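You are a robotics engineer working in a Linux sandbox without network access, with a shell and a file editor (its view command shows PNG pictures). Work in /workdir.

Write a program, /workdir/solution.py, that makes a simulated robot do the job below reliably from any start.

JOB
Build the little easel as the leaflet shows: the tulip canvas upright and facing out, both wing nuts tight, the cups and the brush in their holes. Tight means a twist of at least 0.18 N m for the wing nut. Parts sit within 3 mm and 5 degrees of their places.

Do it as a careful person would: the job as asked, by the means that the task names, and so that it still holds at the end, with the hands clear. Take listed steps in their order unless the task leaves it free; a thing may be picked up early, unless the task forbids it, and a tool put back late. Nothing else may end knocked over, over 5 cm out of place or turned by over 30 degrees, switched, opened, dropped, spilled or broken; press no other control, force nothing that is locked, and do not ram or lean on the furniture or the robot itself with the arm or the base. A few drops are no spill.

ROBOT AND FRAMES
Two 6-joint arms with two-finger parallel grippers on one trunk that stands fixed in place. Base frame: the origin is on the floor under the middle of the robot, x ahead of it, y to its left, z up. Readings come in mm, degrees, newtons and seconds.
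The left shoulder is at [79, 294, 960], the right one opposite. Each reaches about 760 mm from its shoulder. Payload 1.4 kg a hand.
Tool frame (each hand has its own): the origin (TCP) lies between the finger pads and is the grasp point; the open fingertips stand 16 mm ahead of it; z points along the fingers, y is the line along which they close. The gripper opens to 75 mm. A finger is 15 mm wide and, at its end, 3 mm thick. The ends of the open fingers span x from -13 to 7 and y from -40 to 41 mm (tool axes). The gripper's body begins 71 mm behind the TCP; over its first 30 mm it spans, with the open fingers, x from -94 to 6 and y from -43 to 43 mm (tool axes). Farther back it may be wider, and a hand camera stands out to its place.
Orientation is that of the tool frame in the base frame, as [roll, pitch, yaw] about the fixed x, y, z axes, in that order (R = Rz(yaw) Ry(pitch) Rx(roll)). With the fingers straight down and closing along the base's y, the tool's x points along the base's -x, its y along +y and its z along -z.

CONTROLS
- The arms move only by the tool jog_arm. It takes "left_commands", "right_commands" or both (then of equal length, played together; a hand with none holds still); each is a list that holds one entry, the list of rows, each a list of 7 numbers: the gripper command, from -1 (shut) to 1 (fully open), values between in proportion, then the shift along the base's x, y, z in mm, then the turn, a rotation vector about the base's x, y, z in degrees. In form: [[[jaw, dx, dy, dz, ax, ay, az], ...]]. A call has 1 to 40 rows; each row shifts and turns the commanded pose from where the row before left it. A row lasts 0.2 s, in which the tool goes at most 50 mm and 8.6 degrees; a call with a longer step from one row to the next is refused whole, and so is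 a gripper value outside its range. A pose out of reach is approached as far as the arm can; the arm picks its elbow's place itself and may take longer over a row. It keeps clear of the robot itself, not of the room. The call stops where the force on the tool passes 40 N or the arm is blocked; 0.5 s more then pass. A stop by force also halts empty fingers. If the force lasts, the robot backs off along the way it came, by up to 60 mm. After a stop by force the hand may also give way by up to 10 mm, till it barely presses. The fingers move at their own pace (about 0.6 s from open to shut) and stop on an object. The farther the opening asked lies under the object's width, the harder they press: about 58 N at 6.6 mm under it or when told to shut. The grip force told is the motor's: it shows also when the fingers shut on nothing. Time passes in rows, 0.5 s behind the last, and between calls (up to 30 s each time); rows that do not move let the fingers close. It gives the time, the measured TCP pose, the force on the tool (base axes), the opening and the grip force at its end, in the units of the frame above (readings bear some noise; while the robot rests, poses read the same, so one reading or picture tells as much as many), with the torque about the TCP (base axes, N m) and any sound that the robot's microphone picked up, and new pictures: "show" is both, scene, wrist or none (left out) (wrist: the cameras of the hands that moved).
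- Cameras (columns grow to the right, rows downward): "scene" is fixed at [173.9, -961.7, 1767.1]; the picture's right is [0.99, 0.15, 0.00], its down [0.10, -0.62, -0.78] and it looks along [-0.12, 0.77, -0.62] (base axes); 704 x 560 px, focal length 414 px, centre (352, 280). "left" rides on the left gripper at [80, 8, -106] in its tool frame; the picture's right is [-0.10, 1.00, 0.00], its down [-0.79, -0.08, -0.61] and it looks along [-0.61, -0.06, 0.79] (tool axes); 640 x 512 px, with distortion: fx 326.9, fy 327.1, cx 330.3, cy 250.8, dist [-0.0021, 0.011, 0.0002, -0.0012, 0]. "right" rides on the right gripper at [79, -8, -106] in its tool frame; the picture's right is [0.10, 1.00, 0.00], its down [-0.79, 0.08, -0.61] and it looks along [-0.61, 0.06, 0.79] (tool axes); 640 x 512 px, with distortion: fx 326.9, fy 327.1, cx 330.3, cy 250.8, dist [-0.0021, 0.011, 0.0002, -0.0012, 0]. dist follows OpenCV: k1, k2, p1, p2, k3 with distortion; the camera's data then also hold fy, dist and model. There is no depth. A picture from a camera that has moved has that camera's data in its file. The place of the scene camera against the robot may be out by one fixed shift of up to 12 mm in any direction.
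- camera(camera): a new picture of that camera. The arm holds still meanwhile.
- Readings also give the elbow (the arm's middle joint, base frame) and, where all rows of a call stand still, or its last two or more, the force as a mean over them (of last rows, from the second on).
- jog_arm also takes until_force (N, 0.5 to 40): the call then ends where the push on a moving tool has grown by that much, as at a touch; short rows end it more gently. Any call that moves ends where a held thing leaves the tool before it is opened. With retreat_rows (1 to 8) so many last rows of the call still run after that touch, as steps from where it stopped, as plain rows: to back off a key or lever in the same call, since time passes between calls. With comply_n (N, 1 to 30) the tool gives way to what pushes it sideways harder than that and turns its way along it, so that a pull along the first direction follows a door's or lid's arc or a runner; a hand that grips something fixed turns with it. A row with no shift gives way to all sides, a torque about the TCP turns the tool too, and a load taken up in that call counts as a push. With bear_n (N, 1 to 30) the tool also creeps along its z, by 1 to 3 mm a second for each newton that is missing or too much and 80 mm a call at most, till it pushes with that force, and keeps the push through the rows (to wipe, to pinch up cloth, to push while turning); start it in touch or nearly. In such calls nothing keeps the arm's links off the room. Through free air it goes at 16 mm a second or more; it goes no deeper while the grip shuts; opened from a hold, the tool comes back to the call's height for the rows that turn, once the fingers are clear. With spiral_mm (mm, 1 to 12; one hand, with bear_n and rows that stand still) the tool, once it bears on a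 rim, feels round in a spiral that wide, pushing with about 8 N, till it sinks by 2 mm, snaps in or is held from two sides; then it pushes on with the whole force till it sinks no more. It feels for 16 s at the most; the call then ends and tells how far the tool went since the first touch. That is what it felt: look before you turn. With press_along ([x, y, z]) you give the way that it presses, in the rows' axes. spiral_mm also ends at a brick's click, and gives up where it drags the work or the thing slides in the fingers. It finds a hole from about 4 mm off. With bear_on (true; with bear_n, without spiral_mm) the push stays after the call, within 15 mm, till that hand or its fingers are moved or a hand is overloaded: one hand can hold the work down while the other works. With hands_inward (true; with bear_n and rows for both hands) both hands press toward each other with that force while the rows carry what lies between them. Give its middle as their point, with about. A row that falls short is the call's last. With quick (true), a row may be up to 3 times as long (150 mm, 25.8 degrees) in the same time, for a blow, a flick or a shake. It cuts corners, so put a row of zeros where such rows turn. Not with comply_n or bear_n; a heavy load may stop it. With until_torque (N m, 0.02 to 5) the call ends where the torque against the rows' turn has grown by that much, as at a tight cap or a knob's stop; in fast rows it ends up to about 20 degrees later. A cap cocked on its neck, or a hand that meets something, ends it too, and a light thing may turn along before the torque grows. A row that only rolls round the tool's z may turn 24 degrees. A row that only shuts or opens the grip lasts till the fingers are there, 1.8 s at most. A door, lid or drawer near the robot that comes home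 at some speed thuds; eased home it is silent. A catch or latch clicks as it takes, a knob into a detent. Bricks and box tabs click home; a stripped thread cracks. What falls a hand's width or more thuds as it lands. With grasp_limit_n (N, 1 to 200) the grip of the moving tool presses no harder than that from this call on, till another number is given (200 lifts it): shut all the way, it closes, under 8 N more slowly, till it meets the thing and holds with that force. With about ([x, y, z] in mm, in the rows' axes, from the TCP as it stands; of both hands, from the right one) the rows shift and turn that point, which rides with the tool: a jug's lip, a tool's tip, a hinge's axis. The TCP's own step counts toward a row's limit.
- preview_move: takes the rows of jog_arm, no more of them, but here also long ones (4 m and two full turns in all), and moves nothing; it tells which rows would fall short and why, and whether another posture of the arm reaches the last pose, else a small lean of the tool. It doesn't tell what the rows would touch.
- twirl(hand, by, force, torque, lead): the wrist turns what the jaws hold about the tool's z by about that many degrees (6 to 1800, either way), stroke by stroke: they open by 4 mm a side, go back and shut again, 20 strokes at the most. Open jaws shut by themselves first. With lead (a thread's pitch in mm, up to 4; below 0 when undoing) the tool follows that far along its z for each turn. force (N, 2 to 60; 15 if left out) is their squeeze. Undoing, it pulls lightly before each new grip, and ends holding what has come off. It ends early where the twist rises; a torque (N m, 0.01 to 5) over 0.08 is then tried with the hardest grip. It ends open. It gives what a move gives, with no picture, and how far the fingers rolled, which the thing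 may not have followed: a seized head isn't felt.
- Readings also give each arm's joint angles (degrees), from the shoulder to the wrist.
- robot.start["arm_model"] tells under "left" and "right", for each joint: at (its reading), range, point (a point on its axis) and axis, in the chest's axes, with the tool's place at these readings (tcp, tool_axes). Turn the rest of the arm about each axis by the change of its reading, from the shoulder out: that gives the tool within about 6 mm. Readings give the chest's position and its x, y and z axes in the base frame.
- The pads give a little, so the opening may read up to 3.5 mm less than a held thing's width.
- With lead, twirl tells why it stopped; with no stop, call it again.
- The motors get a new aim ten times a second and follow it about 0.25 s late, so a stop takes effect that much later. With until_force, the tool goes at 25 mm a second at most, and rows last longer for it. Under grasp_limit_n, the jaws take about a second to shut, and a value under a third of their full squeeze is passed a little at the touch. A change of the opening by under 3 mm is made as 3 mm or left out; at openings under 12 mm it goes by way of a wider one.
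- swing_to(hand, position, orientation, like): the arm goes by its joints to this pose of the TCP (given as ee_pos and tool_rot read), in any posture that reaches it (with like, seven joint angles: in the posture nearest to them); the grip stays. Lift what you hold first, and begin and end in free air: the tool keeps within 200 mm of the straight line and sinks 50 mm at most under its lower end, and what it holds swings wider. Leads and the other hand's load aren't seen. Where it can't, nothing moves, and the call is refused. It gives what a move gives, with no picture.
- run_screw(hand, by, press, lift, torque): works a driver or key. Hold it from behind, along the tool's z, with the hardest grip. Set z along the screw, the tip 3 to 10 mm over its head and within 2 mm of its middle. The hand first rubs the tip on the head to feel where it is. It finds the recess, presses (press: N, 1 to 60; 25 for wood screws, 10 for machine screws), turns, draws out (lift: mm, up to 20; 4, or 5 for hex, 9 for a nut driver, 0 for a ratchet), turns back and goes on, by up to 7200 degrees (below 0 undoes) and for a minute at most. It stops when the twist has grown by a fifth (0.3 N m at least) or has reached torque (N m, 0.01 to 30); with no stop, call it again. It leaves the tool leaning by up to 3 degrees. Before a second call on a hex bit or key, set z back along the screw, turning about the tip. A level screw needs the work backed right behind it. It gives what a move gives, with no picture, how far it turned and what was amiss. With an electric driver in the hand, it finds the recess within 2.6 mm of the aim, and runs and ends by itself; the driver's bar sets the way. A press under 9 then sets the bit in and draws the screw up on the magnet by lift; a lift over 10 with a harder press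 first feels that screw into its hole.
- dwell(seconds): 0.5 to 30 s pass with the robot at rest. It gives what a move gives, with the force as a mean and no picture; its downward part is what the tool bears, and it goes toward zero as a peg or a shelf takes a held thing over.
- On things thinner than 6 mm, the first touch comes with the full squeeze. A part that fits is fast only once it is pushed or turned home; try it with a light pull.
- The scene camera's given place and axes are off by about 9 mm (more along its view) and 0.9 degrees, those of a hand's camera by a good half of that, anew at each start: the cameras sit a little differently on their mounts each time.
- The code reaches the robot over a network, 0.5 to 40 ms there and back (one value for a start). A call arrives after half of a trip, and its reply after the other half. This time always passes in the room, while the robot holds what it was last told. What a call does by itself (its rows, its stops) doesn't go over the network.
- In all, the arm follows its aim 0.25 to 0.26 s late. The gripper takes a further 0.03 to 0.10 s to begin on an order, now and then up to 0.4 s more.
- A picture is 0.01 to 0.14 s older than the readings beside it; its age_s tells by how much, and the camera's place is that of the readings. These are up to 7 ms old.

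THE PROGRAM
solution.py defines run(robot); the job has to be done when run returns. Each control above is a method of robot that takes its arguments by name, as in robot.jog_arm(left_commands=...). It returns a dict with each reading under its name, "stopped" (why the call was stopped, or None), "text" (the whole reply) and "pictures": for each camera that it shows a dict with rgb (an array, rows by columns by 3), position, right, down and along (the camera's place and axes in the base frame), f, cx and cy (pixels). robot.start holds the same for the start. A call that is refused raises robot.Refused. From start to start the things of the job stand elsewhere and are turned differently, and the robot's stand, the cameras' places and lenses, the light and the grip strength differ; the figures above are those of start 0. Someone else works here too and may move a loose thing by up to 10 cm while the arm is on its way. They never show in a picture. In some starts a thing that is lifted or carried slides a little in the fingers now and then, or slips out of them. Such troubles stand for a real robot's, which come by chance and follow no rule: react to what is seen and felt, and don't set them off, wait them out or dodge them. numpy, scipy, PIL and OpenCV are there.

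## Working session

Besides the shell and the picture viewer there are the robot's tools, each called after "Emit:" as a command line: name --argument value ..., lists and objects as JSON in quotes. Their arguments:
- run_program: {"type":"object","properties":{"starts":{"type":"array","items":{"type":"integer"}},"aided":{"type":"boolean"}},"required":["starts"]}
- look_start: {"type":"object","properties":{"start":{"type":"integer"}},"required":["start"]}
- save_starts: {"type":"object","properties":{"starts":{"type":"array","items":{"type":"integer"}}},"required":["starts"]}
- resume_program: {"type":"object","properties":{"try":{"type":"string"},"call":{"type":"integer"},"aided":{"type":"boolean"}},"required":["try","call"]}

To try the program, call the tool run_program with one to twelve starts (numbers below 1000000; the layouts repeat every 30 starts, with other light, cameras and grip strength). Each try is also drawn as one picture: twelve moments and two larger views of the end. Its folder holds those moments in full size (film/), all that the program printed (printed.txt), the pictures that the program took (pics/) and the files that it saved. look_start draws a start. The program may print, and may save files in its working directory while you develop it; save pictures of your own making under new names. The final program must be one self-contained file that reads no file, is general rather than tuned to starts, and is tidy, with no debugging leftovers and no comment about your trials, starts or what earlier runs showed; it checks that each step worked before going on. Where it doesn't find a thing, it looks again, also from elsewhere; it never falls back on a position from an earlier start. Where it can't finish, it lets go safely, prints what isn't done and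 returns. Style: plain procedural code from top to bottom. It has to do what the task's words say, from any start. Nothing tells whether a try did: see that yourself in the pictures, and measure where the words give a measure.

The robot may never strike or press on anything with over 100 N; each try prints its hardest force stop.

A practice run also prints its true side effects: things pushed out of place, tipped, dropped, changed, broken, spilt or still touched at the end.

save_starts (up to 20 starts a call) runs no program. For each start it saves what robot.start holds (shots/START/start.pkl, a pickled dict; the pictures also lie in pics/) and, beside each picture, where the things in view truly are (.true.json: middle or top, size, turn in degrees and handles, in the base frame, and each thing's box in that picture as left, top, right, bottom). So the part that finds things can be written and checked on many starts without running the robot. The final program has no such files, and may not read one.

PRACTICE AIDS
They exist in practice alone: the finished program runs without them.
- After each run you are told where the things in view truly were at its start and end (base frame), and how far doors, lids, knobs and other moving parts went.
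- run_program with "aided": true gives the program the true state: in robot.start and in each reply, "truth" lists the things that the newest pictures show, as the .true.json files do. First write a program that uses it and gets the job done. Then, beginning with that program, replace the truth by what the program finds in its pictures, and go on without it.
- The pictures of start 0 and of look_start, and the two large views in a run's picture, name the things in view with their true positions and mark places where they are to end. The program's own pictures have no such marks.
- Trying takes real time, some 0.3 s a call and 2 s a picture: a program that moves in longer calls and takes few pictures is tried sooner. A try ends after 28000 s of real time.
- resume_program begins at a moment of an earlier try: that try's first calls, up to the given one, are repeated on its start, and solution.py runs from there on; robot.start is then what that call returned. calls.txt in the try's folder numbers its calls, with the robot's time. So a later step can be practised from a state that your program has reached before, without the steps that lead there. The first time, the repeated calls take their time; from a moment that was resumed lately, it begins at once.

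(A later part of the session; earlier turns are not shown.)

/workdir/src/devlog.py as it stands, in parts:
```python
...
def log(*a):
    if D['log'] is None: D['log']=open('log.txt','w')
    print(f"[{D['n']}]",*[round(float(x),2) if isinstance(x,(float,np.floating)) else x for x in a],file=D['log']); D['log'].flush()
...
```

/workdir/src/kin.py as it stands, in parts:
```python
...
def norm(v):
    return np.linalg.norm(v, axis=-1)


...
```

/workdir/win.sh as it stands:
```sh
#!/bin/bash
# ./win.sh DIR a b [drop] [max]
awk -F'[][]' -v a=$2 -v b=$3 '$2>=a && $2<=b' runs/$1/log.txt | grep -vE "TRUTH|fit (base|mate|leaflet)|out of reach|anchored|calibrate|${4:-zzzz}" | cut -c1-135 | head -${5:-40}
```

```bash
cd /workdir && cat src/find.py src/parts.py src/models.py
```

```text
# ---------------------------------------------------------------- finding things

CELL = 2.0
GRID = np.stack(np.meshgrid(np.arange(100, 860, CELL), np.arange(-820, 840, CELL), [TABLE], indexing='ij'), -1)[:, :, 0]
COARSE = cv2.resize(GRID, None, fx=1 / 5, fy=1 / 5)
# Each colour's log(red / green) and log(blue / green), less the table's, and how far each may stray from that.
TINTS = {'table': ((0, -0.05), (0.12, 0.3)), 'wood': ((0.4, -0.14), (0.17, 0.25)), 'dark': ((0.6, -0.12), (0.22, 0.3)),
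         'brass': ((0.37, -0.7), (0.3, 0.45)), 'blue': ((-0.22, 0.6), (0.3, 0.35)), 'paper': ((0.25, 0.15), (0.2, 0.3)),
         'steel': ((0.3, 0.08), (0.17, 0.2)), 'red': ((1.0, -0.1), (0.55, 0.45))}


def likeness(view, *colours):
    """How much each pixel is of each of these colours."""
    level = np.log(cv2.GaussianBlur(np.float32(view['rgb']), (0, 0), 0.7) + 3)
    tint = level[..., ::2] - level[..., 1:2]
    green = tint[::3, ::3][(tint[::3, ::3] < [-0.02, -0.2]).all(-1) & (view['blocked'][::3, ::3] == 0)]
    tint -= np.median(green, 0) if len(green) > 300 else np.float32([-0.12, -0.41])
    away = [(tint - np.float32(TINTS[colour][0])) / np.float32(TINTS[colour][1]) for colour in colours]
    return np.dstack([np.clip(1.5 - np.hypot(part[..., 0], part[..., 1]), 0, 1) for part in away])


def pixels(view, points, mask=None):
    """Where the points lie in the view, and how finely it shows a level face there; with a mask, zero on it and outside."""
    P = apply(inv(view['pose']), points)
    uv, shown = project(view, P), P[..., 2] > 40
    shown &= ~hidden(points.reshape(-1, 3), view['pose'][:3, 3], PLATFORM['solids'], 3).reshape(shown.shape)
    if mask is not None:
        shown &= (uv > 2).all(-1) & (uv < np.array(mask.shape[::-1]) - 3).all(-1) & (sample(mask, uv) == 0)
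    return uv, shown * (view['pose'][2, 3] - points[..., 2]) * 300 ** 2 / norm(P) ** 3


def covered(view):
    """The pixels that the hand and the known things take up."""
    mask = view['blocked']
    for thing in S['things'].values():
        mask = cover(view, thing['model'], inv(view['pose']) @ thing['pose'], 2, mask)
    return mask


def from_above(views, colour, levels):
    """A map of the table: 1 where something of that colour stands between the levels, -1 where it is bare, 0 if unknown."""
    total, weights = 0, 0.02
    for view in views:
        layers = np.dstack([likeness(view, colour, 'table'), np.float32(covered(view) == 0)])
        coarse = np.float32([np.dstack(pixels(view, COARSE + level * UP)) for level in levels])
        maps = [cv2.resize(rough, GRID.shape[1::-1]) for rough in coarse]
        found = np.array([cv2.remap(layers, np.ascontiguousarray(fine[..., :2]), None, cv2.INTER_LINEAR) for fine in maps])
        weight = maps[0][..., 2] * (found[..., 2].min(0) > 0.99)
        total, weights = total + weight * (found[..., 0].min(0) - found[..., 1].max(0)), weights + weight
    return total / weights


def find_table(views):
    """Notes the low and the high corner of the green table top."""
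    green = cv2.blur(from_above(views, 'wood', [0]), (5, 5)) < -0.3
    labels = cv2.connectedComponents(cv2.morphologyEx(green.astype(np.uint8), cv2.MORPH_OPEN, np.ones((7, 7))))[1]
    sizes = np.bincount(labels.ravel()) * (np.arange(labels.max() + 1) > 0)
    S['table'] = np.percentile(GRID[sizes[labels] > sizes.max() / 10][:, :2], [0.2, 99.8], axis=0)


def on_table(points, margin):
    return ((points[..., :2] > S['table'][0] + margin) & (points[..., :2] < S['table'][1] - margin)).all(-1)


def footprint(model, pose, border):
    """A filter that answers to the model's outline from above, with bare table round it."""
    bodies = [apply(pose, body['corners']) for body in model['solids']]
    bodies = [corners[:, 1::-1] / CELL for corners in bodies if corners[:, 2].min() < 15]
    half = int(np.abs(np.vstack(bodies)).max()) + border + 2
    inside = np.zeros((2 * half + 1,) * 2, np.uint8)
    for corners in bodies:
        cv2.fillConvexPoly(inside, cv2.convexHull(np.round((corners + half) * 8).astype(np.int32)), 1, shift=3)
    outside = cv2.dilate(inside, np.ones((2 * border + 1,) * 2)) - inside
    return np.float32(inside / inside.sum() - outside / outside.sum())


def centred(model, rest):
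    """The resting pose, shifted so that the middle of what lies on the table is at the origin."""
    corners = apply(rest, np.vstack([body['corners'] for body in model['solids']]))
    low = corners[corners[:, 2] < 15]
    return frame(-(low.min(0) + low.max(0)) / 2 * [1, 1, 0]) @ rest


def guesses(views, kind, rest, count):
    """The likeliest places of a thing of that kind, by its colour and its outline from above, each with its score."""
    model = KINDS[kind].get('sign', KINDS[kind]['model'])
    rest, seen = centred(model, rest), from_above(views, KINDS[kind]['colour'], KINDS[kind]['levels'])
    best, yaws = np.zeros(seen.shape, np.float32), np.zeros(seen.shape)
    for yaw in range(0, 360, 5 if np.ptp(bounds(model)) > 60 else 15):
        score = cv2.filter2D(seen, -1, footprint(model, rz(yaw) @ rest, 3))
        yaws[score > best], best = yaw, np.maximum(score, best)
    best *= on_table(GRID, 10)
    for _ in range(count):
        cell = np.unravel_index(best.argmax(), best.shape)
        yield best[cell], [frame(GRID[cell]) @ rz(yaws[cell] + flip) @ rest for flip in (0, 180)]
        best[norm(GRID - GRID[cell]) < 20] = 0


def judge(views, name, reach):
    """Refines a thing's place in the views. Gives the share of its edges that they bear out."""
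    thing = S['things'][name]
    results = [sight(view, name, reach, max(reach, 4)) for view in views]
    weights = np.array([r['count'] / norm(r['C'][:3, 3]) for r in results]) ** 2 + 1e-9
    trust = weights * np.array([r['support'] for r in results]) ** 6 + 1e-15
    thing['pose'] = nudged(thing['pose'], np.average([gap(thing['pose'], r['pose'])[[0, 1, 5]] for r in results], 0, trust))
    return np.average([r['support'] for r in results], 0, weights) * min(max(r['count'] for r in results) / 45, 1)


def locate(views, name, hints=(), least=0.85):
    """Searches the views for a thing, among all that is not known yet, and notes it if found. Gives the places that look like it."""
    kind, masks, found = name.split()[0], [covered(view) for view in views], []
    points = KINDS[kind]['model']['points']
    tries = [(0.3 if k else 0.6, [pose]) for k, pose in enumerate(hints)]
    for k, (score, poses) in enumerate(tries + [guess for guess in guesses(views, kind, KINDS[kind]['rest'], 5) if guess[0] > 0.42]):
        shown = [np.sqrt(pixels(view, apply(poses[0], points), mask)[1].clip(0)).sum() for view, mask in zip(views, masks)]
        best = [views[k] for k in np.argsort(shown)[-3:]]
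        for pose in poses:
            S['things'][name] = easel(pose) if kind == 'base' else new_thing(kind, pose)
            judge(best, name, np.clip(np.ptp(points, axis=0).max() / 12, 5, 30))
            support = judge(best, name, 2) * on_table(S['things'][name]['pose'][:3, 3], 0)
            thing = S['things'].pop(name)
            inside = room(apply(thing['pose'], fill(thing['model'], 8)[:, None, :3]), np.zeros(1), scenery(S['things'])) < 0
            if inside.mean() < 0.25 or k < len(hints):
                found.append((support + score / 3, support, score, thing))
    log('locate', name, *[np.array(f[1:3]) for f in sorted(found, key=lambda f: -f[0])[:4]])
    found.sort(key=lambda f: -f[0])
    S['things'].update([(name, thing) for total, support, score, thing in found if support > least - 0.35 and total > least][:1])
    return [apply(thing['pose'], points.mean(0)) for total, support, score, thing in found if score > 0.62]


def learn_from_base(views):
    """Finds the base while the arms' errors are still unknown, and learns them from where each view shows it."""
    def fits(pose, reach):
        return [fit(view, BASE, best_shift(view, BASE, inv(view['pose']) @ pose, reach), [30, 30, 30, 8, 8, 8],
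                    widths=(8, 6, 4, 2.5, 1.5, 1, 0.8)) for view in views]

    poses = [pose for score, pair in guesses(views, 'base', KINDS['base']['rest'], 2) for pose in pair]
    pose, results = max(((pose, fits(pose, 45)) for pose in poses), key=lambda p: sum(r['support'] ** 4 * r['count'] for r in p[1]))
    S['marks'] = [pose]
    for _ in range(3):
        good = [(view, r) for view, r in zip(views, results) if r['support'] > 0.75 and r['count'] > 100]
        log('base', S['marks'][0][:2, 3], yaw_of(S['marks'][0]), [(r['count'], round(r['support'], 2)) for r in results if r['count']])
        if not good:
            raise Trouble('the base was not found')
        S['sights'] = []
        for view, result in good:
            note_sight(view, result, 0)
        calibrate()
        for view in views:
            view['pose'] = camera_pose(view['hand'], view['q'])
        results = fits(S['marks'][0], 8)
    S['things']['base'] = easel(S['marks'][0])


SPOTS = GRID[30::8, ::8].reshape(-1, 3) + 8 * UP


def look_round(wanted, nearest):
    """Takes a view, from that distance or farther, of as much as it can of the spots of the table that are wanted."""
    options = []
    for hand in SIDE:
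        for point, distance in zip(S['chance'].choice(SPOTS, 6, p=wanted / wanted.sum()), nearest + np.array([0, 0, 60, 60, 120, 180])):
            for T in lookouts(hand, point, distance, scenery(S['things']) + S['keep_off'])[:5]:
                view = dict(S['blank'][hand], pose=T @ S['mount'][hand])
                options.append((wanted @ np.minimum(pixels(view, SPOTS, covered(view))[1], (240 / nearest) ** 2), hand, T))
    for gain, hand, T in sorted(options, key=lambda option: -option[0])[:5]:
        with contextlib.suppress(Trouble):
            park(OTHER[hand])
            travel(hand, T, 75)
            return [look(hand)]
    return []


def on_rack():
    """Places on the rack's plate and ridges where a washer might lie."""
    seats = [(x, y, 16) for x in (-10, 0, 10) for y in (-55, -100)] + [(x, y, 8) for x in (-15, -5, 5, 15) for y in (-32, -38, -72, -82, -116)]
    taken = np.array([thing['pose'][:3, 3] for thing in S['things'].values()])
    return [pose for pose in S['things']['rack']['pose'] @ frame(seats) if norm(pose[:3, 3] - taken).min() > 18]


def hunt(name, views=()):
    """Looks for a thing till it is found: round where it was, wherever else it could lie, and closely at what is like it."""
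    views, wanted, hints = list(views), on_table(SPOTS, 15) * np.clip(8 - SPOTS[:, 0] / 100, 1e-3, 1), []
    lost = S['things'].get(name)
    if lost:
        corners = apply(lost['pose'], np.vstack([body['corners'] for body in lost['model']['solids']]))
        if corners[:, 2].max() > TABLE + 20:
            for hand in SIDE:
                park(hand)
            S['keep_off'] = [(np.eye(4), corners.min(0) - [100, 100, 0], corners.max(0) + [100, 100, 0])]
        hints = [S['things'].pop(name)['pose']] + (on_rack() if lost['kind'] == 'washer' else [])
        wanted *= 0.01 + np.exp(-(norm((SPOTS - corners.mean(0))[:, :2]) / 90) ** 2)
    fresh, visited = views, [np.zeros(3)]
    for attempt in range(16):
        suspects = locate(views, name, hints, 0.85 - 0.011 * attempt) if fresh else []
        if name in S['things']:
            S['things'][name]['hunted'] = True
            S['doubts'].discard(name)
            S['keep_off'] = []
            return views
        for view in fresh:
            wanted *= np.exp(-2.5 * pixels(view, SPOTS, covered(view))[1].clip(0, 1))
        if suspects and 2 * len(visited) < attempt + 3:
            visited.append(min(suspects, key=lambda spot: (norm(spot - visited) < 25).sum()))
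            fresh = look_round(np.exp(-norm(SPOTS - visited[-1]) / 15), 170)
        else:
            fresh = look_round(wanted, 220)
        views = views + fresh
    S['things'].update({name: lost} if lost else {})
    raise Trouble('the ' + name + ' was not found')


def turn_tulips_front(views):
    """Gives the canvas the pose, of the two that its outline allows, that has the red of the tulips on its front."""
    thing, red = S['things']['canvas'], {-1: [0.0], 1: [0.0]}
    for view in views:
        side = int(np.sign(apply(inv(thing['pose']), view['pose'][:3, 3])[1]))
        face = np.stack(np.meshgrid(np.arange(-60, 60, 2), [6 * side], np.arange(35, 80, 2)), -1).reshape(-1, 3)
        uv, weight = pixels(view, apply(thing['pose'], face), view['blocked'])
        red[side] += [sample(likeness(view, 'red')[..., 0], uv[weight > 0]).mean() - 0.02] if (weight > 0).mean() > 0.7 else []
    log('tulips', red)
    if sum(red[1]) > sum(red[-1]):
        thing['pose'] = thing['pose'] @ rz(180)


SURVEY = [(250, 440, 990, -70, 0), (400, 370, 1020, 5, 25), (300, 330, 1000, 0, 0), (300, 200, 990, -90, 0),
          (330, 110, 1000, -80, 22), (400, 110, 1020, -15, 25), (310, 100, 990, -20, 0)]
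SOUGHT = ['leaflet', 'ledge', 'rack', 'clamp', 'upright 1', 'upright 2', 'crossbar', 'stand',
          'cup 1', 'cup 2', 'peg 1', 'peg 2', 'nut 1', 'nut 2']


def add_contents(name, views):
    """Adds the parts that a holder holds."""
    things = S['things']
    if name == 'stand':
        things['stand']['model'] = STAND
        things['canvas'] = new_thing('canvas', things['stand']['pose'] @ shift(z=5))
        turn_tulips_front(views)
    if name == 'rack':
        for part, seat in (('brush', (0, 0, 4)), ('washer 1', (0, -55, 16)), ('washer 2', (0, -100, 16))):
            things[part] = new_thing(part.split()[0], things['rack']['pose'] @ shift(*seat))


def survey():
    """Learns the arms' errors and finds all that is on the table."""
    views = []
    park('right')
    for hand in SIDE:
        park(hand)
        find_camera(hand)
        for place in SURVEY:
            travel(hand, posture(hand, *place))
            views.append(look(hand))
        park(hand)
    find_table(views)
    learn_from_base(views)
    find_table(views)
    for name in SOUGHT:
        locate(views, name)
        if name in S['things']:
            add_contents(name, views)
    for name in SOUGHT:
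        if name not in S['things']:
            views = hunt(name, views)
            add_contents(name, views)
    log('things', {name: np.round([*thing['pose'][:2, 3], yaw_of(thing['pose'])]).tolist() for name, thing in S['things'].items()}, S['table'])
LEAFLET = shape(8, outline([(-210, 0, 1), (210, 0, 1), (210, 167, 265), (-210, 167, 265)]),
                *[{'solids': [solid([(x, y, z) for x in (-210, 210) for z in (low, low + 33) for y in (0.63 * z + 1, 193)])]}
                  for low in range(0, 264, 33)])


def grips(spots, yaws, pitches, width, lying=np.eye(4), best=0):
    """Ways to hold a part: the tool's pose in the part's frame, the width held and a cost.

    A spot is (x, y, height of the lowest fingertip corner, cost); with a pitch over 0 the hand leans to its camera's side.
    """
    found = []
    for (x, y, z, cost), yaw, pitch in itertools.product(spots, yaws, pitches):
        p = np.radians(pitch)
        z = z + 6 * np.cos(p) + max(7 * np.sin(p), -3.5 * np.sin(p))
        pose = inv(lying) @ shift(x, y, z) @ rz(yaw) @ ry(-pitch) @ frame(R=DOWN) @ inv(PAD)
        found.append({'pose': pose, 'width': width, 'cost': cost + ((pitch - best) / 45) ** 2})
    return found


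def spins(turn, step, about_point=(0, 0, 0)):
    return frame(about_point) @ turn(np.arange(0, 360, step)) @ inv(frame(about_point))


PAD = shift(-1.5, 0, 10)
PITCHES = (-32, -24, -16, -8, 0, 10, 20, 30, 38, 45, 51)
LYING = shift(z=7.8) @ ry(90)
ONLY = np.eye(4)[None]

# For each kind of part: its model, how it rests on the table, the turns that leave it the same, and the ways to hold it.
KINDS = {
    'base': dict(model=BASE, colour='wood', levels=(5, 24), weight=1.5, middle=(0, -50, -5), rest=shift(z=26), same=ONLY,
                 grips=grips([(0, -50, -10, 0)], (90, -90), PITCHES[1:], 58.5, best=15)),
    'upright': dict(model=UPRIGHT, colour='wood', levels=(3, 12), weight=0.33, middle=(0, 0, 70), rest=LYING, same=spins(rz, 180),
                    grips=grips([(z, 0, 2.5, abs(z - 70) / 80) for z in (45, 70, 95)], (0, 180), PITCHES + (42, 48), 15.6, LYING)),
    'peg': dict(model=PEG, colour='dark', levels=(4, 10), weight=0.03, middle=(0, -9, 0), rest=shift(z=7), same=spins(ry, 90),
                grips=grips([(0, -13, -4.8, 0)], (90, -90), PITCHES + (48,), 13.8)),
    'ledge': dict(model=LEDGE, colour='wood', levels=(3, 24), weight=1.3, middle=(0, -10, 12), rest=shift(), same=ONLY,
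                  grips=grips([(x, -10.3, 9, abs(x) / 60) for x in (-78, -72, -35, 0, 35, 72, 78)], (0, 180), PITCHES + (48,), 50.8)),
    'canvas': dict(model=CANVAS, colour='paper', levels=(40, 75, 88), weight=0.6, middle=(0, 0, 45), rest=shift(), same=ONLY,
                   askew=(3, 6, 8, 10), grips=grips([(x, 0, 68, abs(x) / 40) for x in (-60, -45, -30, -20, -10, 0, 10, 20, 30, 45, 60)],
                                                    (0, 180), PITCHES + (60, 70), 12)),
    'clamp': dict(model=CLAMP, colour='dark', levels=(2, 10), weight=0.62, middle=(0, -15, 6), rest=shift(), same=ONLY,
                  grips=grips([(x, -14.6, 2.5, abs(x) / 30) for x in (-25, -12, 0, 12, 25)], (0, 180), PITCHES, 56)),
    'crossbar': dict(model=CROSSBAR, colour='wood', levels=(2, 10), weight=0.25, middle=(0, 0, 6), rest=shift(), same=spins(rz, 180),
                     grips=grips([(x, 0, 2.5, abs(x) / 30) for x in (-25, -12, 0, 12, 25)], (0,), PITCHES, 22)),
    'washer': dict(model=WASHER, askew=(), colour='steel', levels=(1,), weight=0.04, middle=(0, 0, 1), rest=shift(), same=spins(rz, 10),
                   grips=grips([(0, 0, -3, 0)], (0,), (-16, -8, 0), 20, best=8) + grips([(0, 0, -4.5, 0)], (0,), (10, 20, 30, 38), 20, best=8)
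                   + [dict(grip, dip=5) for grip in grips([(2, 0, 3, 4)], (0,), (5, 12, 20), 20)]),
    'nut': dict(model=NUT, colour='brass', levels=(4, 9), weight=0.15, middle=(0, 0, 7), rest=shift(), same=spins(rz, 180),
                grips=grips([(0, 0, 1.5, 0)], (0,), PITCHES, 13.8, best=25)),
    'cup': dict(model=CUP, askew=(), colour='blue', levels=(5, 38), weight=0.15, force=12, middle=(0, 0, 20), rest=shift(), same=spins(rz, 15),
                grips=grips([(0, 0, 25, 0)], (0,), PITCHES, 33, best=15)),
    'brush': dict(model=BRUSH, askew=(), colour='red', levels=(4,), weight=0.06, middle=(0, 0, 65), rest=shift(z=4.8) @ ry(90),
                  same=spins(rz, 15), grips=grips([(0, 0, 55, 0)], (0,), PITCHES, 9.6, best=30)),
    'rack': dict(model=RACK, colour='wood', levels=(1, 7), rest=shift()),
    'stand': dict(model=joined((STAND, np.eye(4)), (CANVAS, shift(z=5))), sign=block(-50, 50, -21, -7, 0, 18), colour='wood',
                  levels=(3, 15), rest=shift()),
    'leaflet': dict(model=LEAFLET, colour='paper', levels=(0,), rest=shift()),
}


def mount(hand):
    """The hand camera's nominal pose in the tool frame."""
    s = SIDE[hand]
    along, right = unit([-0.6096, -0.0598 * s, 0.7905]), unit([-0.0977 * s, 0.9952, 0])
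    right = unit(right - along * (right @ along))
    return frame([80, 8 * s, -106], np.array([right, np.cross(along, right), along]).T)


def finger_edges(hand, opening):
    """The fingers' outline as the hand's own camera sees it."""
    both = [[(5.4, 3.14, 14), (5.4, 7.55, -11), (5.6, 22.75, -48)], [(5.5, 0.3, 15.3), (6, 2.7, 15.3)],
            [(1.5, 0, 15.3), (-5, 0, 16.15), (-13.7, 0, 7), (-19.9, 0.1, 0), (-30.1, 0.85, -11), (-39.9, 1.5, -22)]]
    one = [[(-39.9, 1.5, -22), (-51.4, 2.2, -35)], [(3.5, 24.93, -61.6), (-14.5, 24.8, -61.7)]]
    other = [[(3.55, 24.8, -54), (3.3, 24.95, -70)], [(5, -29, -62.85), (5, -8, -62.85)]]
    return shape(2.5, *[outline((np.array(line) + [0, opening / 2, 0]) * [1, s * SIDE[hand], 1], False)
                        for s, lines in ((-1, both + one), (1, both + other)) for line in lines])


@functools.lru_cache(200)
def gripper(opening):
    """The hand as convex bodies in the tool frame."""
    levels = [(16, -5, 3), (-11, -30, 7.6), (-35, -51.5, 17.5), (-48, -66, 23), (-62, -94, 25), (-76, -94, 25)]
    solids = []
    for s in (-1, 1):
        for pair in zip(levels, levels[1:]):
            solids.append(solid([(x, s * (opening / 2 + y), z) for z, back, thick in pair for x in (back, 5.6) for y in (0, thick)]))
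    solids += block(-94, 6, -44, 44, -100, -62.5)['solids'] + block(-90, -12, -32, 32, -200, -100)['solids']
    return {'solids': solids}


@functools.lru_cache(200)
def bulky(opening, hand):
    """The hand with its camera and wrist, as it hides things from the other camera."""
    y = 8 * SIDE[hand]
    extra = block(68, 108, y - 18, y + 18, -138, -92)['solids'] + block(-12, 70, y - 14, y + 14, -136, -108)['solids']
    return {'solids': gripper(opening)['solids'] + extra + block(-130, 0, -45, 45, -290, -135)['solids'], 'margin': 1.2}


POSTS = (-55.0, 55.0)
BASE = shape(4, block(-125, 125, -80, 80, -23, 0), *[window(x - 6.25, x + 6.25, 28.75, 41.25, 0) for x in POSTS],
             ring((-45, -50, 0), 17.5), ring((45, -50, 0), 17.5), ring((103, -48, 0), 5.55))
UPRIGHT = shape(2, block(-5.7, 5.7, -5.8, 5.8, -18, 0), block(-7.7, 7.7, -23.7, 23.7, 0.2, 7.6), block(-7.8, 7.8, -7.8, 7.8, 0.2, 159.9),
                rod((0, 0, 160), (0, 0, 183), 2.7, ()), ring((0, -7.85, 22), 3.7, (0, 1, 0)), ring((0, 7.85, 22), 3.7, (0, 1, 0)))
PEG = shape(1.2, block(-6.8, 6.8, -21.9, 0, -6.8, 6.8), rod((0, 0, 0), (0, 20, 0), 2.8, (1,)))
LEDGE = shape(3, block(-94.9, 94.9, -12, 15.1, 0.3, 25.8), block(-94.9, 94.9, -35.6, -25.4, 0.3, 25.8),
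              {'solids': block(-94.9, 94.9, -35, 15, 0.3, 13)['solids']}, window(-94.9, 94.9, -25.4, -12, 13),
              *[window(x - 8.55, x + 8.55, -8.55, 8.55, 25.8) for x in POSTS])
CLAMP = shape(3, block(-71.9, 71.9, -42.6, 13.5, 0.3, 11.8), *[window(x - 8.7, x + 8.7, -8.7, 8.7, 11.8) for x in POSTS])
CROSSBAR = shape(3, block(-71.9, 71.9, -10.9, 10.9, 0.5, 11.8), *[ring((x, 0, 11.8), 3.64) for x in POSTS])
WING = np.array([(7, 2), (13, 5), (15, 13), (14, 15.7), (11, 16.5), (8, 14), (7, 10)])
NUT = shape(1, rod((0, 0, 0), (0, 0, 9.5), 6.9), ring((0, 0, 9.5), 3.14),
            *[prism([(s * x, -1.75, z) for x, z in WING], (0, 3.5, 0)) for s in (-1, 1)])
WASHER = shape(1, rod((0, 0, 0), (0, 0, 2), 10), ring((0, 0, 2), 3.4))
CUP = shape(2, rod((0, 0, 0), (0, 0, 42), 16.5), ring((0, 0, 42), 14.5))
BRUSH = shape(2, rod((0, 0, 0), (0, 0, 82), 4.8), {'solids': rod((0, 0, 82), (0, 0, 130), 4.5)['solids']})
CANVAS = shape(3, block(-75, 75, -6, 6, 0, 90))
STAND = shape(3, block(-50, 50, -21, -7, 0, 18), block(-50, 50, 7, 21, 0, 18), {'solids': block(-72, 72, -12, 12, 0, 5)['solids']})
RACK = shape(2, block(-22, 22, -20, 20, 0, 30), block(-22, 22, -120, -20, 0, 8), block(-18, 18, -60.3, -49.7, 8, 16),
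             block(-18, 18, -105.3, -94.7, 8, 16), {'solids': block(-12, 12, -142, 42, 0, 6)['solids']})
```

```bash
cd /workdir && cp -r src src_bak5 && sed -n 1,185p src/kin.py && cat src/devlog.py && cat tmp/ed1.py
```

```text
import contextlib
import functools
import itertools

import cv2
import numpy as np
from scipy.ndimage import minimum_filter1d
from scipy.spatial import ConvexHull
from scipy.spatial.transform import Rotation

GAMMA = 2.2
TABLE = 740.0
UP = np.array([0.0, 0.0, 1.0])
DOWN = np.diag([-1.0, 1.0, -1.0])
SIDE = {'left': 1.0, 'right': -1.0}
OTHER = {'left': 'right', 'right': 'left'}
Q_LOW = np.array([-148.0, -88.0, 2.0, -88.0, 2.0, -118.0])
Q_HIGH = np.array([173.0, 118.0, 175.0, 88.0, 178.0, 118.0])
STIFFNESS = np.array([1.4, 1.4, 1.4, 0.175, 0.175, 0.175])
WRIST = np.array([-44.0, 0.0, -166.3])
S = {}


# ---------------------------------------------------------------- rigid motions (mm, degrees; all take stacks)

def unit(v):
    v = np.asarray(v, float)
    return v / (np.linalg.norm(v, axis=-1, keepdims=True) + 1e-12)


def norm(v):
    return np.linalg.norm(v, axis=-1)


def rot(v):
    return Rotation.from_rotvec(np.array(v, float), degrees=True).as_matrix()


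def rotvec(R):
    return Rotation.from_matrix(np.array(R)).as_rotvec(degrees=True)


def about(axis, angle):
    a = np.radians(angle)
    i, j = (axis + 1) % 3, (axis + 2) % 3
    T = np.zeros(np.shape(a) + (4, 4))
    T[..., axis, axis] = T[..., 3, 3] = 1
    T[..., i, i] = T[..., j, j] = np.cos(a)
    T[..., j, i] = np.sin(a)
    T[..., i, j] = -np.sin(a)
    return T


rx, ry, rz = (functools.partial(about, axis) for axis in range(3))


def frame(p=(0, 0, 0), R=np.eye(3)):
    T = np.zeros(np.broadcast_shapes(np.shape(p)[:-1], np.shape(R)[:-2]) + (4, 4))
    T[..., :3, :3], T[..., :3, 3], T[..., 3, 3] = R, p, 1
    return T


def shift(x=0.0, y=0.0, z=0.0):
    return frame(np.stack(np.broadcast_arrays(x, y, z), -1))


def inv(T):
    R = np.swapaxes(T[..., :3, :3], -1, -2)
    return frame(-(R @ T[..., :3, 3:])[..., 0], R)


def apply(T, P):
    P = np.asarray(P, float)
    return P @ np.swapaxes(T[..., :3, :3], -1, -2) + (T[..., :3, 3] if P.ndim == 1 or T.ndim == 2 else T[..., None, :3, 3])


def twist(x):
    return frame(x[..., :3], rot(x[..., 3:]))


def untwist(T):
    return np.concatenate([T[..., :3, 3], rotvec(T[..., :3, :3])], -1)


def adjoint(T):
    """Turns a small shift and turn in the frame T into one in the frame that T is given in."""
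    R = T[:3, :3]
    return np.block([[R, np.radians(np.cross(T[:3, 3], R.T).T)], [np.zeros((3, 3)), R]])


def gap(A, B):
    """The shift and the turn, both in the outer frame's axes, that take A to B."""
    return np.concatenate([B[..., :3, 3] - A[..., :3, 3], rotvec(B[..., :3, :3] @ np.swapaxes(A[..., :3, :3], -1, -2))], -1)


def between(A, B, count):
    d = gap(A, B) * np.arange(1, count + 1)[:, None] / count
    return frame(A[:3, 3] + d[:, :3], rot(d[:, 3:]) @ A[:3, :3])


def yaw_of(T):
    return np.degrees(np.arctan2(T[..., 1, 0], T[..., 0, 0]))


def wrap(angle, period=360.0):
    return (angle + period / 2) % period - period / 2


# ---------------------------------------------------------------- the arms

def chain(hand, q):
    """The frames of the six joints and of the tool."""
    s = SIDE[hand]
    links = [shift(60, 300 * s, 960) @ rz(-s * q[..., 0])]
    for step in (shift(20) @ ry(q[..., 1]), shift(z=264) @ ry(q[..., 2] - 90), shift(245, 0, 60) @ ry(q[..., 3] - 90),
                 shift(z=-74) @ rx(s * (q[..., 4] - 90)), rz(s * q[..., 5]), frame([-44, 0, -166.3], DOWN)):
        links.append(links[-1] @ step)
    return links


def forward(hand, q):
    return chain(hand, q)[-1]


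def joints(hand, T):
    """The joint angles for a tool pose, and how far (degrees) they stay inside their limits."""
    s = SIDE[hand]
    w = apply(T, WRIST) - [60, 300 * s, 960]
    head = np.degrees(np.arctan2(w[..., 1], w[..., 0]))
    M = (rz(-head) @ T)[..., :3, :3] @ DOWN
    pitch = np.arctan2(M[..., 0, 2], M[..., 2, 2])
    side = np.degrees(np.arcsin(np.clip(-M[..., 1, 2], -1, 1)))
    roll = np.degrees(np.arctan2(M[..., 1, 0], M[..., 1, 1]))
    r = np.hypot(w[..., 0], w[..., 1]) - 20 + 74 * np.sin(pitch)
    z = w[..., 2] + 74 * np.cos(pitch)
    d, fore = np.hypot(r, z), np.hypot(245, 60)
    bend = np.arccos(np.clip((d * d - 264 ** 2 - fore ** 2) / (2 * 264 * fore), -1, 1))
    q2 = np.degrees(np.arctan2(r, z) - np.arctan2(fore * np.sin(bend), 264 + fore * np.cos(bend)))
    q3 = np.degrees(bend + np.arctan2(60, 245))
    q = np.stack([-s * head, q2, q3, np.degrees(pitch) + 180 - q2 - q3, 90 + s * side, s * roll], -1)
    return q, (512 - d) * 0.5


def joint_axes(hand, links):
    s = SIDE[hand]
    picks = ((2, -s), (1, 1), (1, 1), (1, 1), (0, s), (2, s))
    return np.stack([sign * link[..., :3, k] for link, (k, sign) in zip(links, picks)], -2)


def weight_torques(hand, q):
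    """The torques (N m) that the arm's own weight puts on its joints."""
    links = chain(hand, q)
    at = np.stack([link[..., :3, 3] for link in links[:6]], -2)
    masses = [((at[..., j, :] + at[..., j + 1, :]) / 2, kg, j) for j, kg in ((1, 1.4), (2, 1.0), (3, 0.45))]
    moment = 0
    for centre, kg, last in masses + [(apply(links[6], [-40, 0, -100]), 0.9, 5)]:
        moment = moment + np.cross(centre[..., None, :] - at, -0.00981 * kg * UP) * (np.arange(6) <= last)[:, None]
    return (joint_axes(hand, links) * moment).sum(-1)


# An arm's errors: 6 joint offsets, 6 joint compliances, the shoulder's shift and the camera's shift and turn.
ARM_USUAL = np.array([0] * 6 + [0, 0.02, 0.08, 0.45, 0.45, 0] + [0] * 9)
ARM_SPREAD = np.array([0.5, 0.8, 0.8, 2, 1.5, 3] + [1e-3, 0.02, 0.08, 0.2, 0.3, 1e-3] + [2.5, 2.5, 3] + [0.4, 0.4, 0.7, 0.2, 0.2, 0.15])


def true_joints(hand, q):
    errors = S['errors'][hand]
    return q + errors[:6] + errors[6:12] * weight_torques(hand, q + errors[:6])


def true_pose(hand, q):
    """Where the tool truly is when the motors read q."""
    return frame(S['errors'][hand][12:15]) @ forward(hand, true_joints(hand, q))


def solve_arm(hand, T):
    """The motors' readings that truly put the tool at T, and their slack to the limits."""
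    errors = S['errors'][hand]
    q, stretch = joints(hand, frame(-errors[12:15]) @ T)
    q = q - errors[:6] - errors[6:12] * weight_torques(hand, q)
    return q, np.minimum(np.minimum(q - Q_LOW, Q_HIGH - q).min(-1), stretch)


def camera_pose(hand, q):
    return true_pose(hand, q) @ S['mount'][hand] @ twist(S['errors'][hand][15:])
import pickle, time, os
np.set_printoptions(precision=2,suppress=True,linewidth=220)
D={'n':0,'v':0,'log':None,'calls':[],'t0':time.process_time()}
def log(*a):
    if D['log'] is None: D['log']=open('log.txt','w')
    print(f"[{D['n']}]",*[round(float(x),2) if isinstance(x,(float,np.floating)) else x for x in a],file=D['log']); D['log'].flush()
def log_call(hand,part,options):
    D['n']+=1; r=S['now']
    with open('calls.pk','ab') as f: pickle.dump(dict(n=D['n'],hand=hand,aims=part[[0,-2,-1]],rows=len(part)-1,options=options,jaw=S['jaw'][hand],now={k:v for k,v in r.items() if k!='pictures'}),f)
    if r['stopped'] or 'reach' in r['text']: log('!!',hand,r['stopped'],[l for l in r['text'].split('\n') if 'reach' in l])
def log_view(view,reply):
    D['n']+=1; view['n']=D['n']
    d={k:v for k,v in view.items() if k not in ('rgb','gx','gy','blocked')}; d['mount']=S['mount'][view['hand']]; d['truth']=D['truth']=reply.get('truth')
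    with open('views.pk','ab') as f: pickle.dump(d,f)
def truth(name,hand=None):
    r=S['robot'].camera(camera=hand or 'scene'); D['n']+=1
    return [t for t in r.get('truth',[]) if t['name']==name]
def log_fit(view,name,model,result,others,delta):
    log('  fit',name,'n',result['count'],'sup',result['support'],delta)
    pts=contour(view,model,result['C'],others)[0]
    with open('fits.pk','ab') as f: pickle.dump(dict(n=view['n'],name=name,uv=project(view,apply(result['C'],pts)),C=result['C'],support=result['support']),f)
def checkpoint(**extra):
    with open('state_%d.pk'%D['n'],'wb') as f: pickle.dump(({k:v for k,v in S.items() if k not in('robot','now','views')},{k:v for k,v in S['now'].items() if k!='pictures'},extra),f)
def restore(robot,path):
    s,now,extra=pickle.load(open(path,'rb')); S.clear(); S['pressing']=None; S.update(s); S['robot']=robot; S['now']=now; D['n']=int(path.split('_')[-1][:-3]); return extra
def log_truth(name=None):
    kinds={'base':'base','upright':'upright','peg':'peg','ledge':'canvas ledge','canvas':'tulip','clamp':'clamp','crossbar':'crossbar','washer':'washer','nut':'nut','cup':'cup','brush':'brush'}
    tr=D.get('truth') or []; b=[t for t in tr if t['name']=='easel base']
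    if b: D['base']=shift(*b[0]['centre'])@shift(z=13)@rz(b[0]['yaw'])
    if 'base' not in D: return
    for t in tr:
        if name is None or kinds[name.split()[0]] in t['name']:
            p=apply(inv(D['base']),t['centre'])
            if abs(p[0])<130 and abs(p[1])<85: log('  TRUTH',t['name'],p,'yaw',wrap(t['yaw']-yaw_of(D['base'])),'tilt',t['tilt'],t['foot_top_z'])
def restore_at(robot,run,n):
    import glob
    d=glob.glob('/workdir/runs/'+run+'*')[0]; k=max(k for k in [int(f.split('_')[-1][:-3]) for f in glob.glob(d+'/state_*.pk')] if k<=n); extra=restore(robot,d+'/state_%d.pk'%k); D['n']=n
    with open(d+'/calls.pk','rb') as f:
        while f.peek(1):
            c=pickle.load(f)
            if k<c['n']<=n: S['now']=c['now']; h=c['hand']; S['aim'][h]=c['aims'][-1]; S['jaw'][h]=c['jaw']; S['goal'][h]=tool(h)
    return extra
def log_end():
    log('END',S['done'],S['now']['time'],time.process_time()-D['t0']); print('calls',D['n'],'cpu',round(time.process_time()-D['t0']))
def log_swing(hand): D['n']+=1
import re
def sub(path, old, new, count=1):
    s=open(path).read()
    assert s.count(old)>=1, (path, old[:60])
    assert count!=1 or s.count(old)==1, ('many', path, old[:60])
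    open(path,'w').write(s.replace(old,new))
def cut(path, start, end, new=''):
    s=open(path).read(); i=s.index(start); j=s.index(end,i) if end else len(s)
    open(path,'w').write(s[:i]+new+s[j:])
W,J,F,C,P='src/work.py','src/job.py','src/find.py','src/ctl.py','src/plan.py'
```

```bash
cd /workdir && cat > tmp/settles.py <<'E'
import re,glob,numpy as np
first=[];later=[]
for d in glob.glob('runs/043_*'):
    try: L=open(d+'/log.txt').read().split('\n')
    except: continue
    for l in L:
        if ' settle ' in l:
            v=[np.linalg.norm(np.array(x.split(),float)) for x in re.findall(r'\[([^\]]*)\]',l)[1:]]
            first.append((v[0],d[-3:],l.split()[0]))
            for x in v[1:]: later.append((x,d[-3:],l.split()[0]))
print(len(first),len(later))
print([ (round(a,1),b,c) for a,b,c in sorted(first)[::-1] if b not in ('t98',) and a>8][:40])
print([ (round(a,1),b,c) for a,b,c in sorted(later)[::-1] if b not in ('t98',) and a>4.5][:50])
E
python tmp/settles.py | sed 's/np.float64//g'
```

```text
1192 1108
[((53.2), '107', '[414]'), ((45.4), '119', '[179]'), ((40.7), '107', '[409]'), ((20.9), 't95', '[313]'), ((19.4), '119', '[182]'), ((18.4), '119', '[87]'), ((16.3), '116', '[125]'), ((16.0), '119', '[128]'), ((15.4), '119', '[142]'), ((12.4), 't95', '[323]'), ((12.1), 't95', '[58]'), ((11.8), '119', '[168]'), ((11.7), 't91', '[77]'), ((10.8), 't95', '[352]'), ((10.0), '107', '[485]'), ((9.9), '119', '[67]'), ((9.0), '107', '[1135]'), ((9.0), '107', '[1176]'), ((8.8), '110', '[83]'), ((8.8), 't91', '[97]'), ((8.7), 't95', '[394]'), ((8.6), 't95', '[408]'), ((8.6), 't95', '[399]'), ((8.5), '107', '[1166]'), ((8.5), '118', '[896]'), ((8.3), '118', '[251]')]
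[((51.3), '107', '[414]'), ((49.9), '107', '[409]'), ((40.7), '107', '[409]'), ((35.9), '119', '[182]'), ((30.5), '119', '[142]'), ((26.0), '119', '[182]'), ((26.0), '119', '[128]'), ((24.4), '119', '[168]'), ((23.8), '107', '[414]'), ((22.4), '119', '[142]'), ((20.9), '119', '[128]'), ((18.7), '119', '[168]'), ((17.4), '119', '[87]'), ((17.0), '119', '[87]'), ((16.6), '119', '[179]'), ((16.5), '119', '[179]'), ((16.4), '119', '[87]'), ((15.9), '116', '[125]'), ((15.7), '116', '[125]'), ((15.6), '116', '[125]'), ((14.2), 't95', '[313]'), ((11.3), '119', '[125]'), ((11.2), 't95', '[58]'), ((11.0), '119', '[139]'), ((11.0), 't91', '[77]'), ((10.8), 't95', '[58]'), ((10.4), 't95', '[58]'), ((10.4), 't91', '[77]'), ((9.9), 't91', '[77]'), ((9.6), '119', '[67]'), ((9.4), '119', '[67]'), ((9.3), '119', '[139]'), ((9.1), '119', '[125]'), ((9.0), '118', '[896]'), ((9.0), 't95', '[323]'), ((8.2), 't91', '[97]'), ((8.2), '110', '[83]'), ((7.8), 't91', '[97]'), ((7.8), '110', '[83]'), ((7.6), '118', '[251]'), ((7.5), '110', '[83]'), ((7.3), 't91', '[97]'), ((7.2), 't95', '[77]'), ((7.2), '107', '[163]'), ((7.0), 't95', '[77]'), ((7.0), '107', '[163]'), ((6.8), 't95', '[77]'), ((6.8), 't95', '[96]'), ((6.7), 't95', '[96]'), ((6.7), '118', '[251]')]
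```

```bash
cd /workdir && for p in "116 119 127" "95 53 60" "91 72 80" "110 79 85" "118 247 253" "107 159 165"; do set -- $p; d=$(ls -d runs/043_start$1*); echo "== $1"; ./win.sh $d $2 $3 "fit " 10 | cut -c1-170; done
```

```text
== 116
== 95
== 91
== 110
== 118
== 107awk: fatal: cannot open file `runs/runs/043_start116/log.txt' for reading: No such file or directory
awk: fatal: cannot open file `runs/runs/043_start95/log.txt' for reading: No such file or directory
awk: fatal: cannot open file `runs/runs/043_start91/log.txt' for reading: No such file or directory
awk: fatal: cannot open file `runs/runs/043_start110/log.txt' for reading: No such file or directory
awk: fatal: cannot open file `runs/runs/043_start118/log.txt' for reading: No such file or directory
awk: fatal: cannot open file `runs/runs/043_start107/log.txt' for reading: No such file or directory
```

```bash
cd /workdir && for p in "116 119 127" "95 53 60" "91 72 80" "110 79 85" "118 247 253" "107 159 165"; do set -- $p; d=043_start$1; echo "== $1"; ./win.sh $d $2 $3 "fit " 10 | cut -c1-170; done
```

```text
== 116
[119]   settle [0.94 0.19 1.91] [0.34 0.49 0.22]
[120] gripped base 56.4 57.3 [0.22 0.7  0.52]
[125]   settle [12.12  3.03 10.42] [11.92  3.23 10.08] [11.69  3.28  9.88] [11.65  3.3   9.85]
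[127] slid [12.06  3.1  11.89  0.86 -2.5   0.14]
== 95
[53] gripped base 58.4 52.4 [-0.5   1.18 -0.27]
[58]   settle [ 4.74 -8.7   6.99] [ 4.84 -8.03  6.17] [ 4.92 -7.56  5.87] [ 5.29 -6.87  5.72]
[60] slid [ 5.69 -8.55  6.77 -1.06 -1.31 -1.62]
== 91
[77]   settle [ 4.05 -9.16  6.05] [ 3.74 -8.46  5.87] [ 3.44 -7.97  5.67] [ 3.24 -7.78  5.27]
[79] slid [  1.32 -10.17   6.59  -1.33  -0.42  -3.28]
== 110
[83]   settle [7.65 0.66 4.4 ] [7.16 0.77 3.9 ] [6.66 0.99 3.99] [6.37 0.97 3.9 ]
[85] slid [ 6.44  0.04  5.2   0.59 -1.4  -0.82]
== 118
[251]   settle [ 6.4  -2.03  4.91] [ 5.79 -2.43  4.23] [ 5.43 -1.24  3.65]
[253] pushed along [35.61 22.27  0.  ] [ 4.06  0.37  2.53  0.22 -0.51  0.22]
== 107
[163]   settle [ 7.37 -0.94  0.8 ] [ 7.1  -0.55  0.9 ] [ 6.92 -0.22  0.9 ] [ 6.08 -0.21  1.  ]
[165] slid [ 6.46 -1.17  1.77  0.15 -0.89 -0.92]
```

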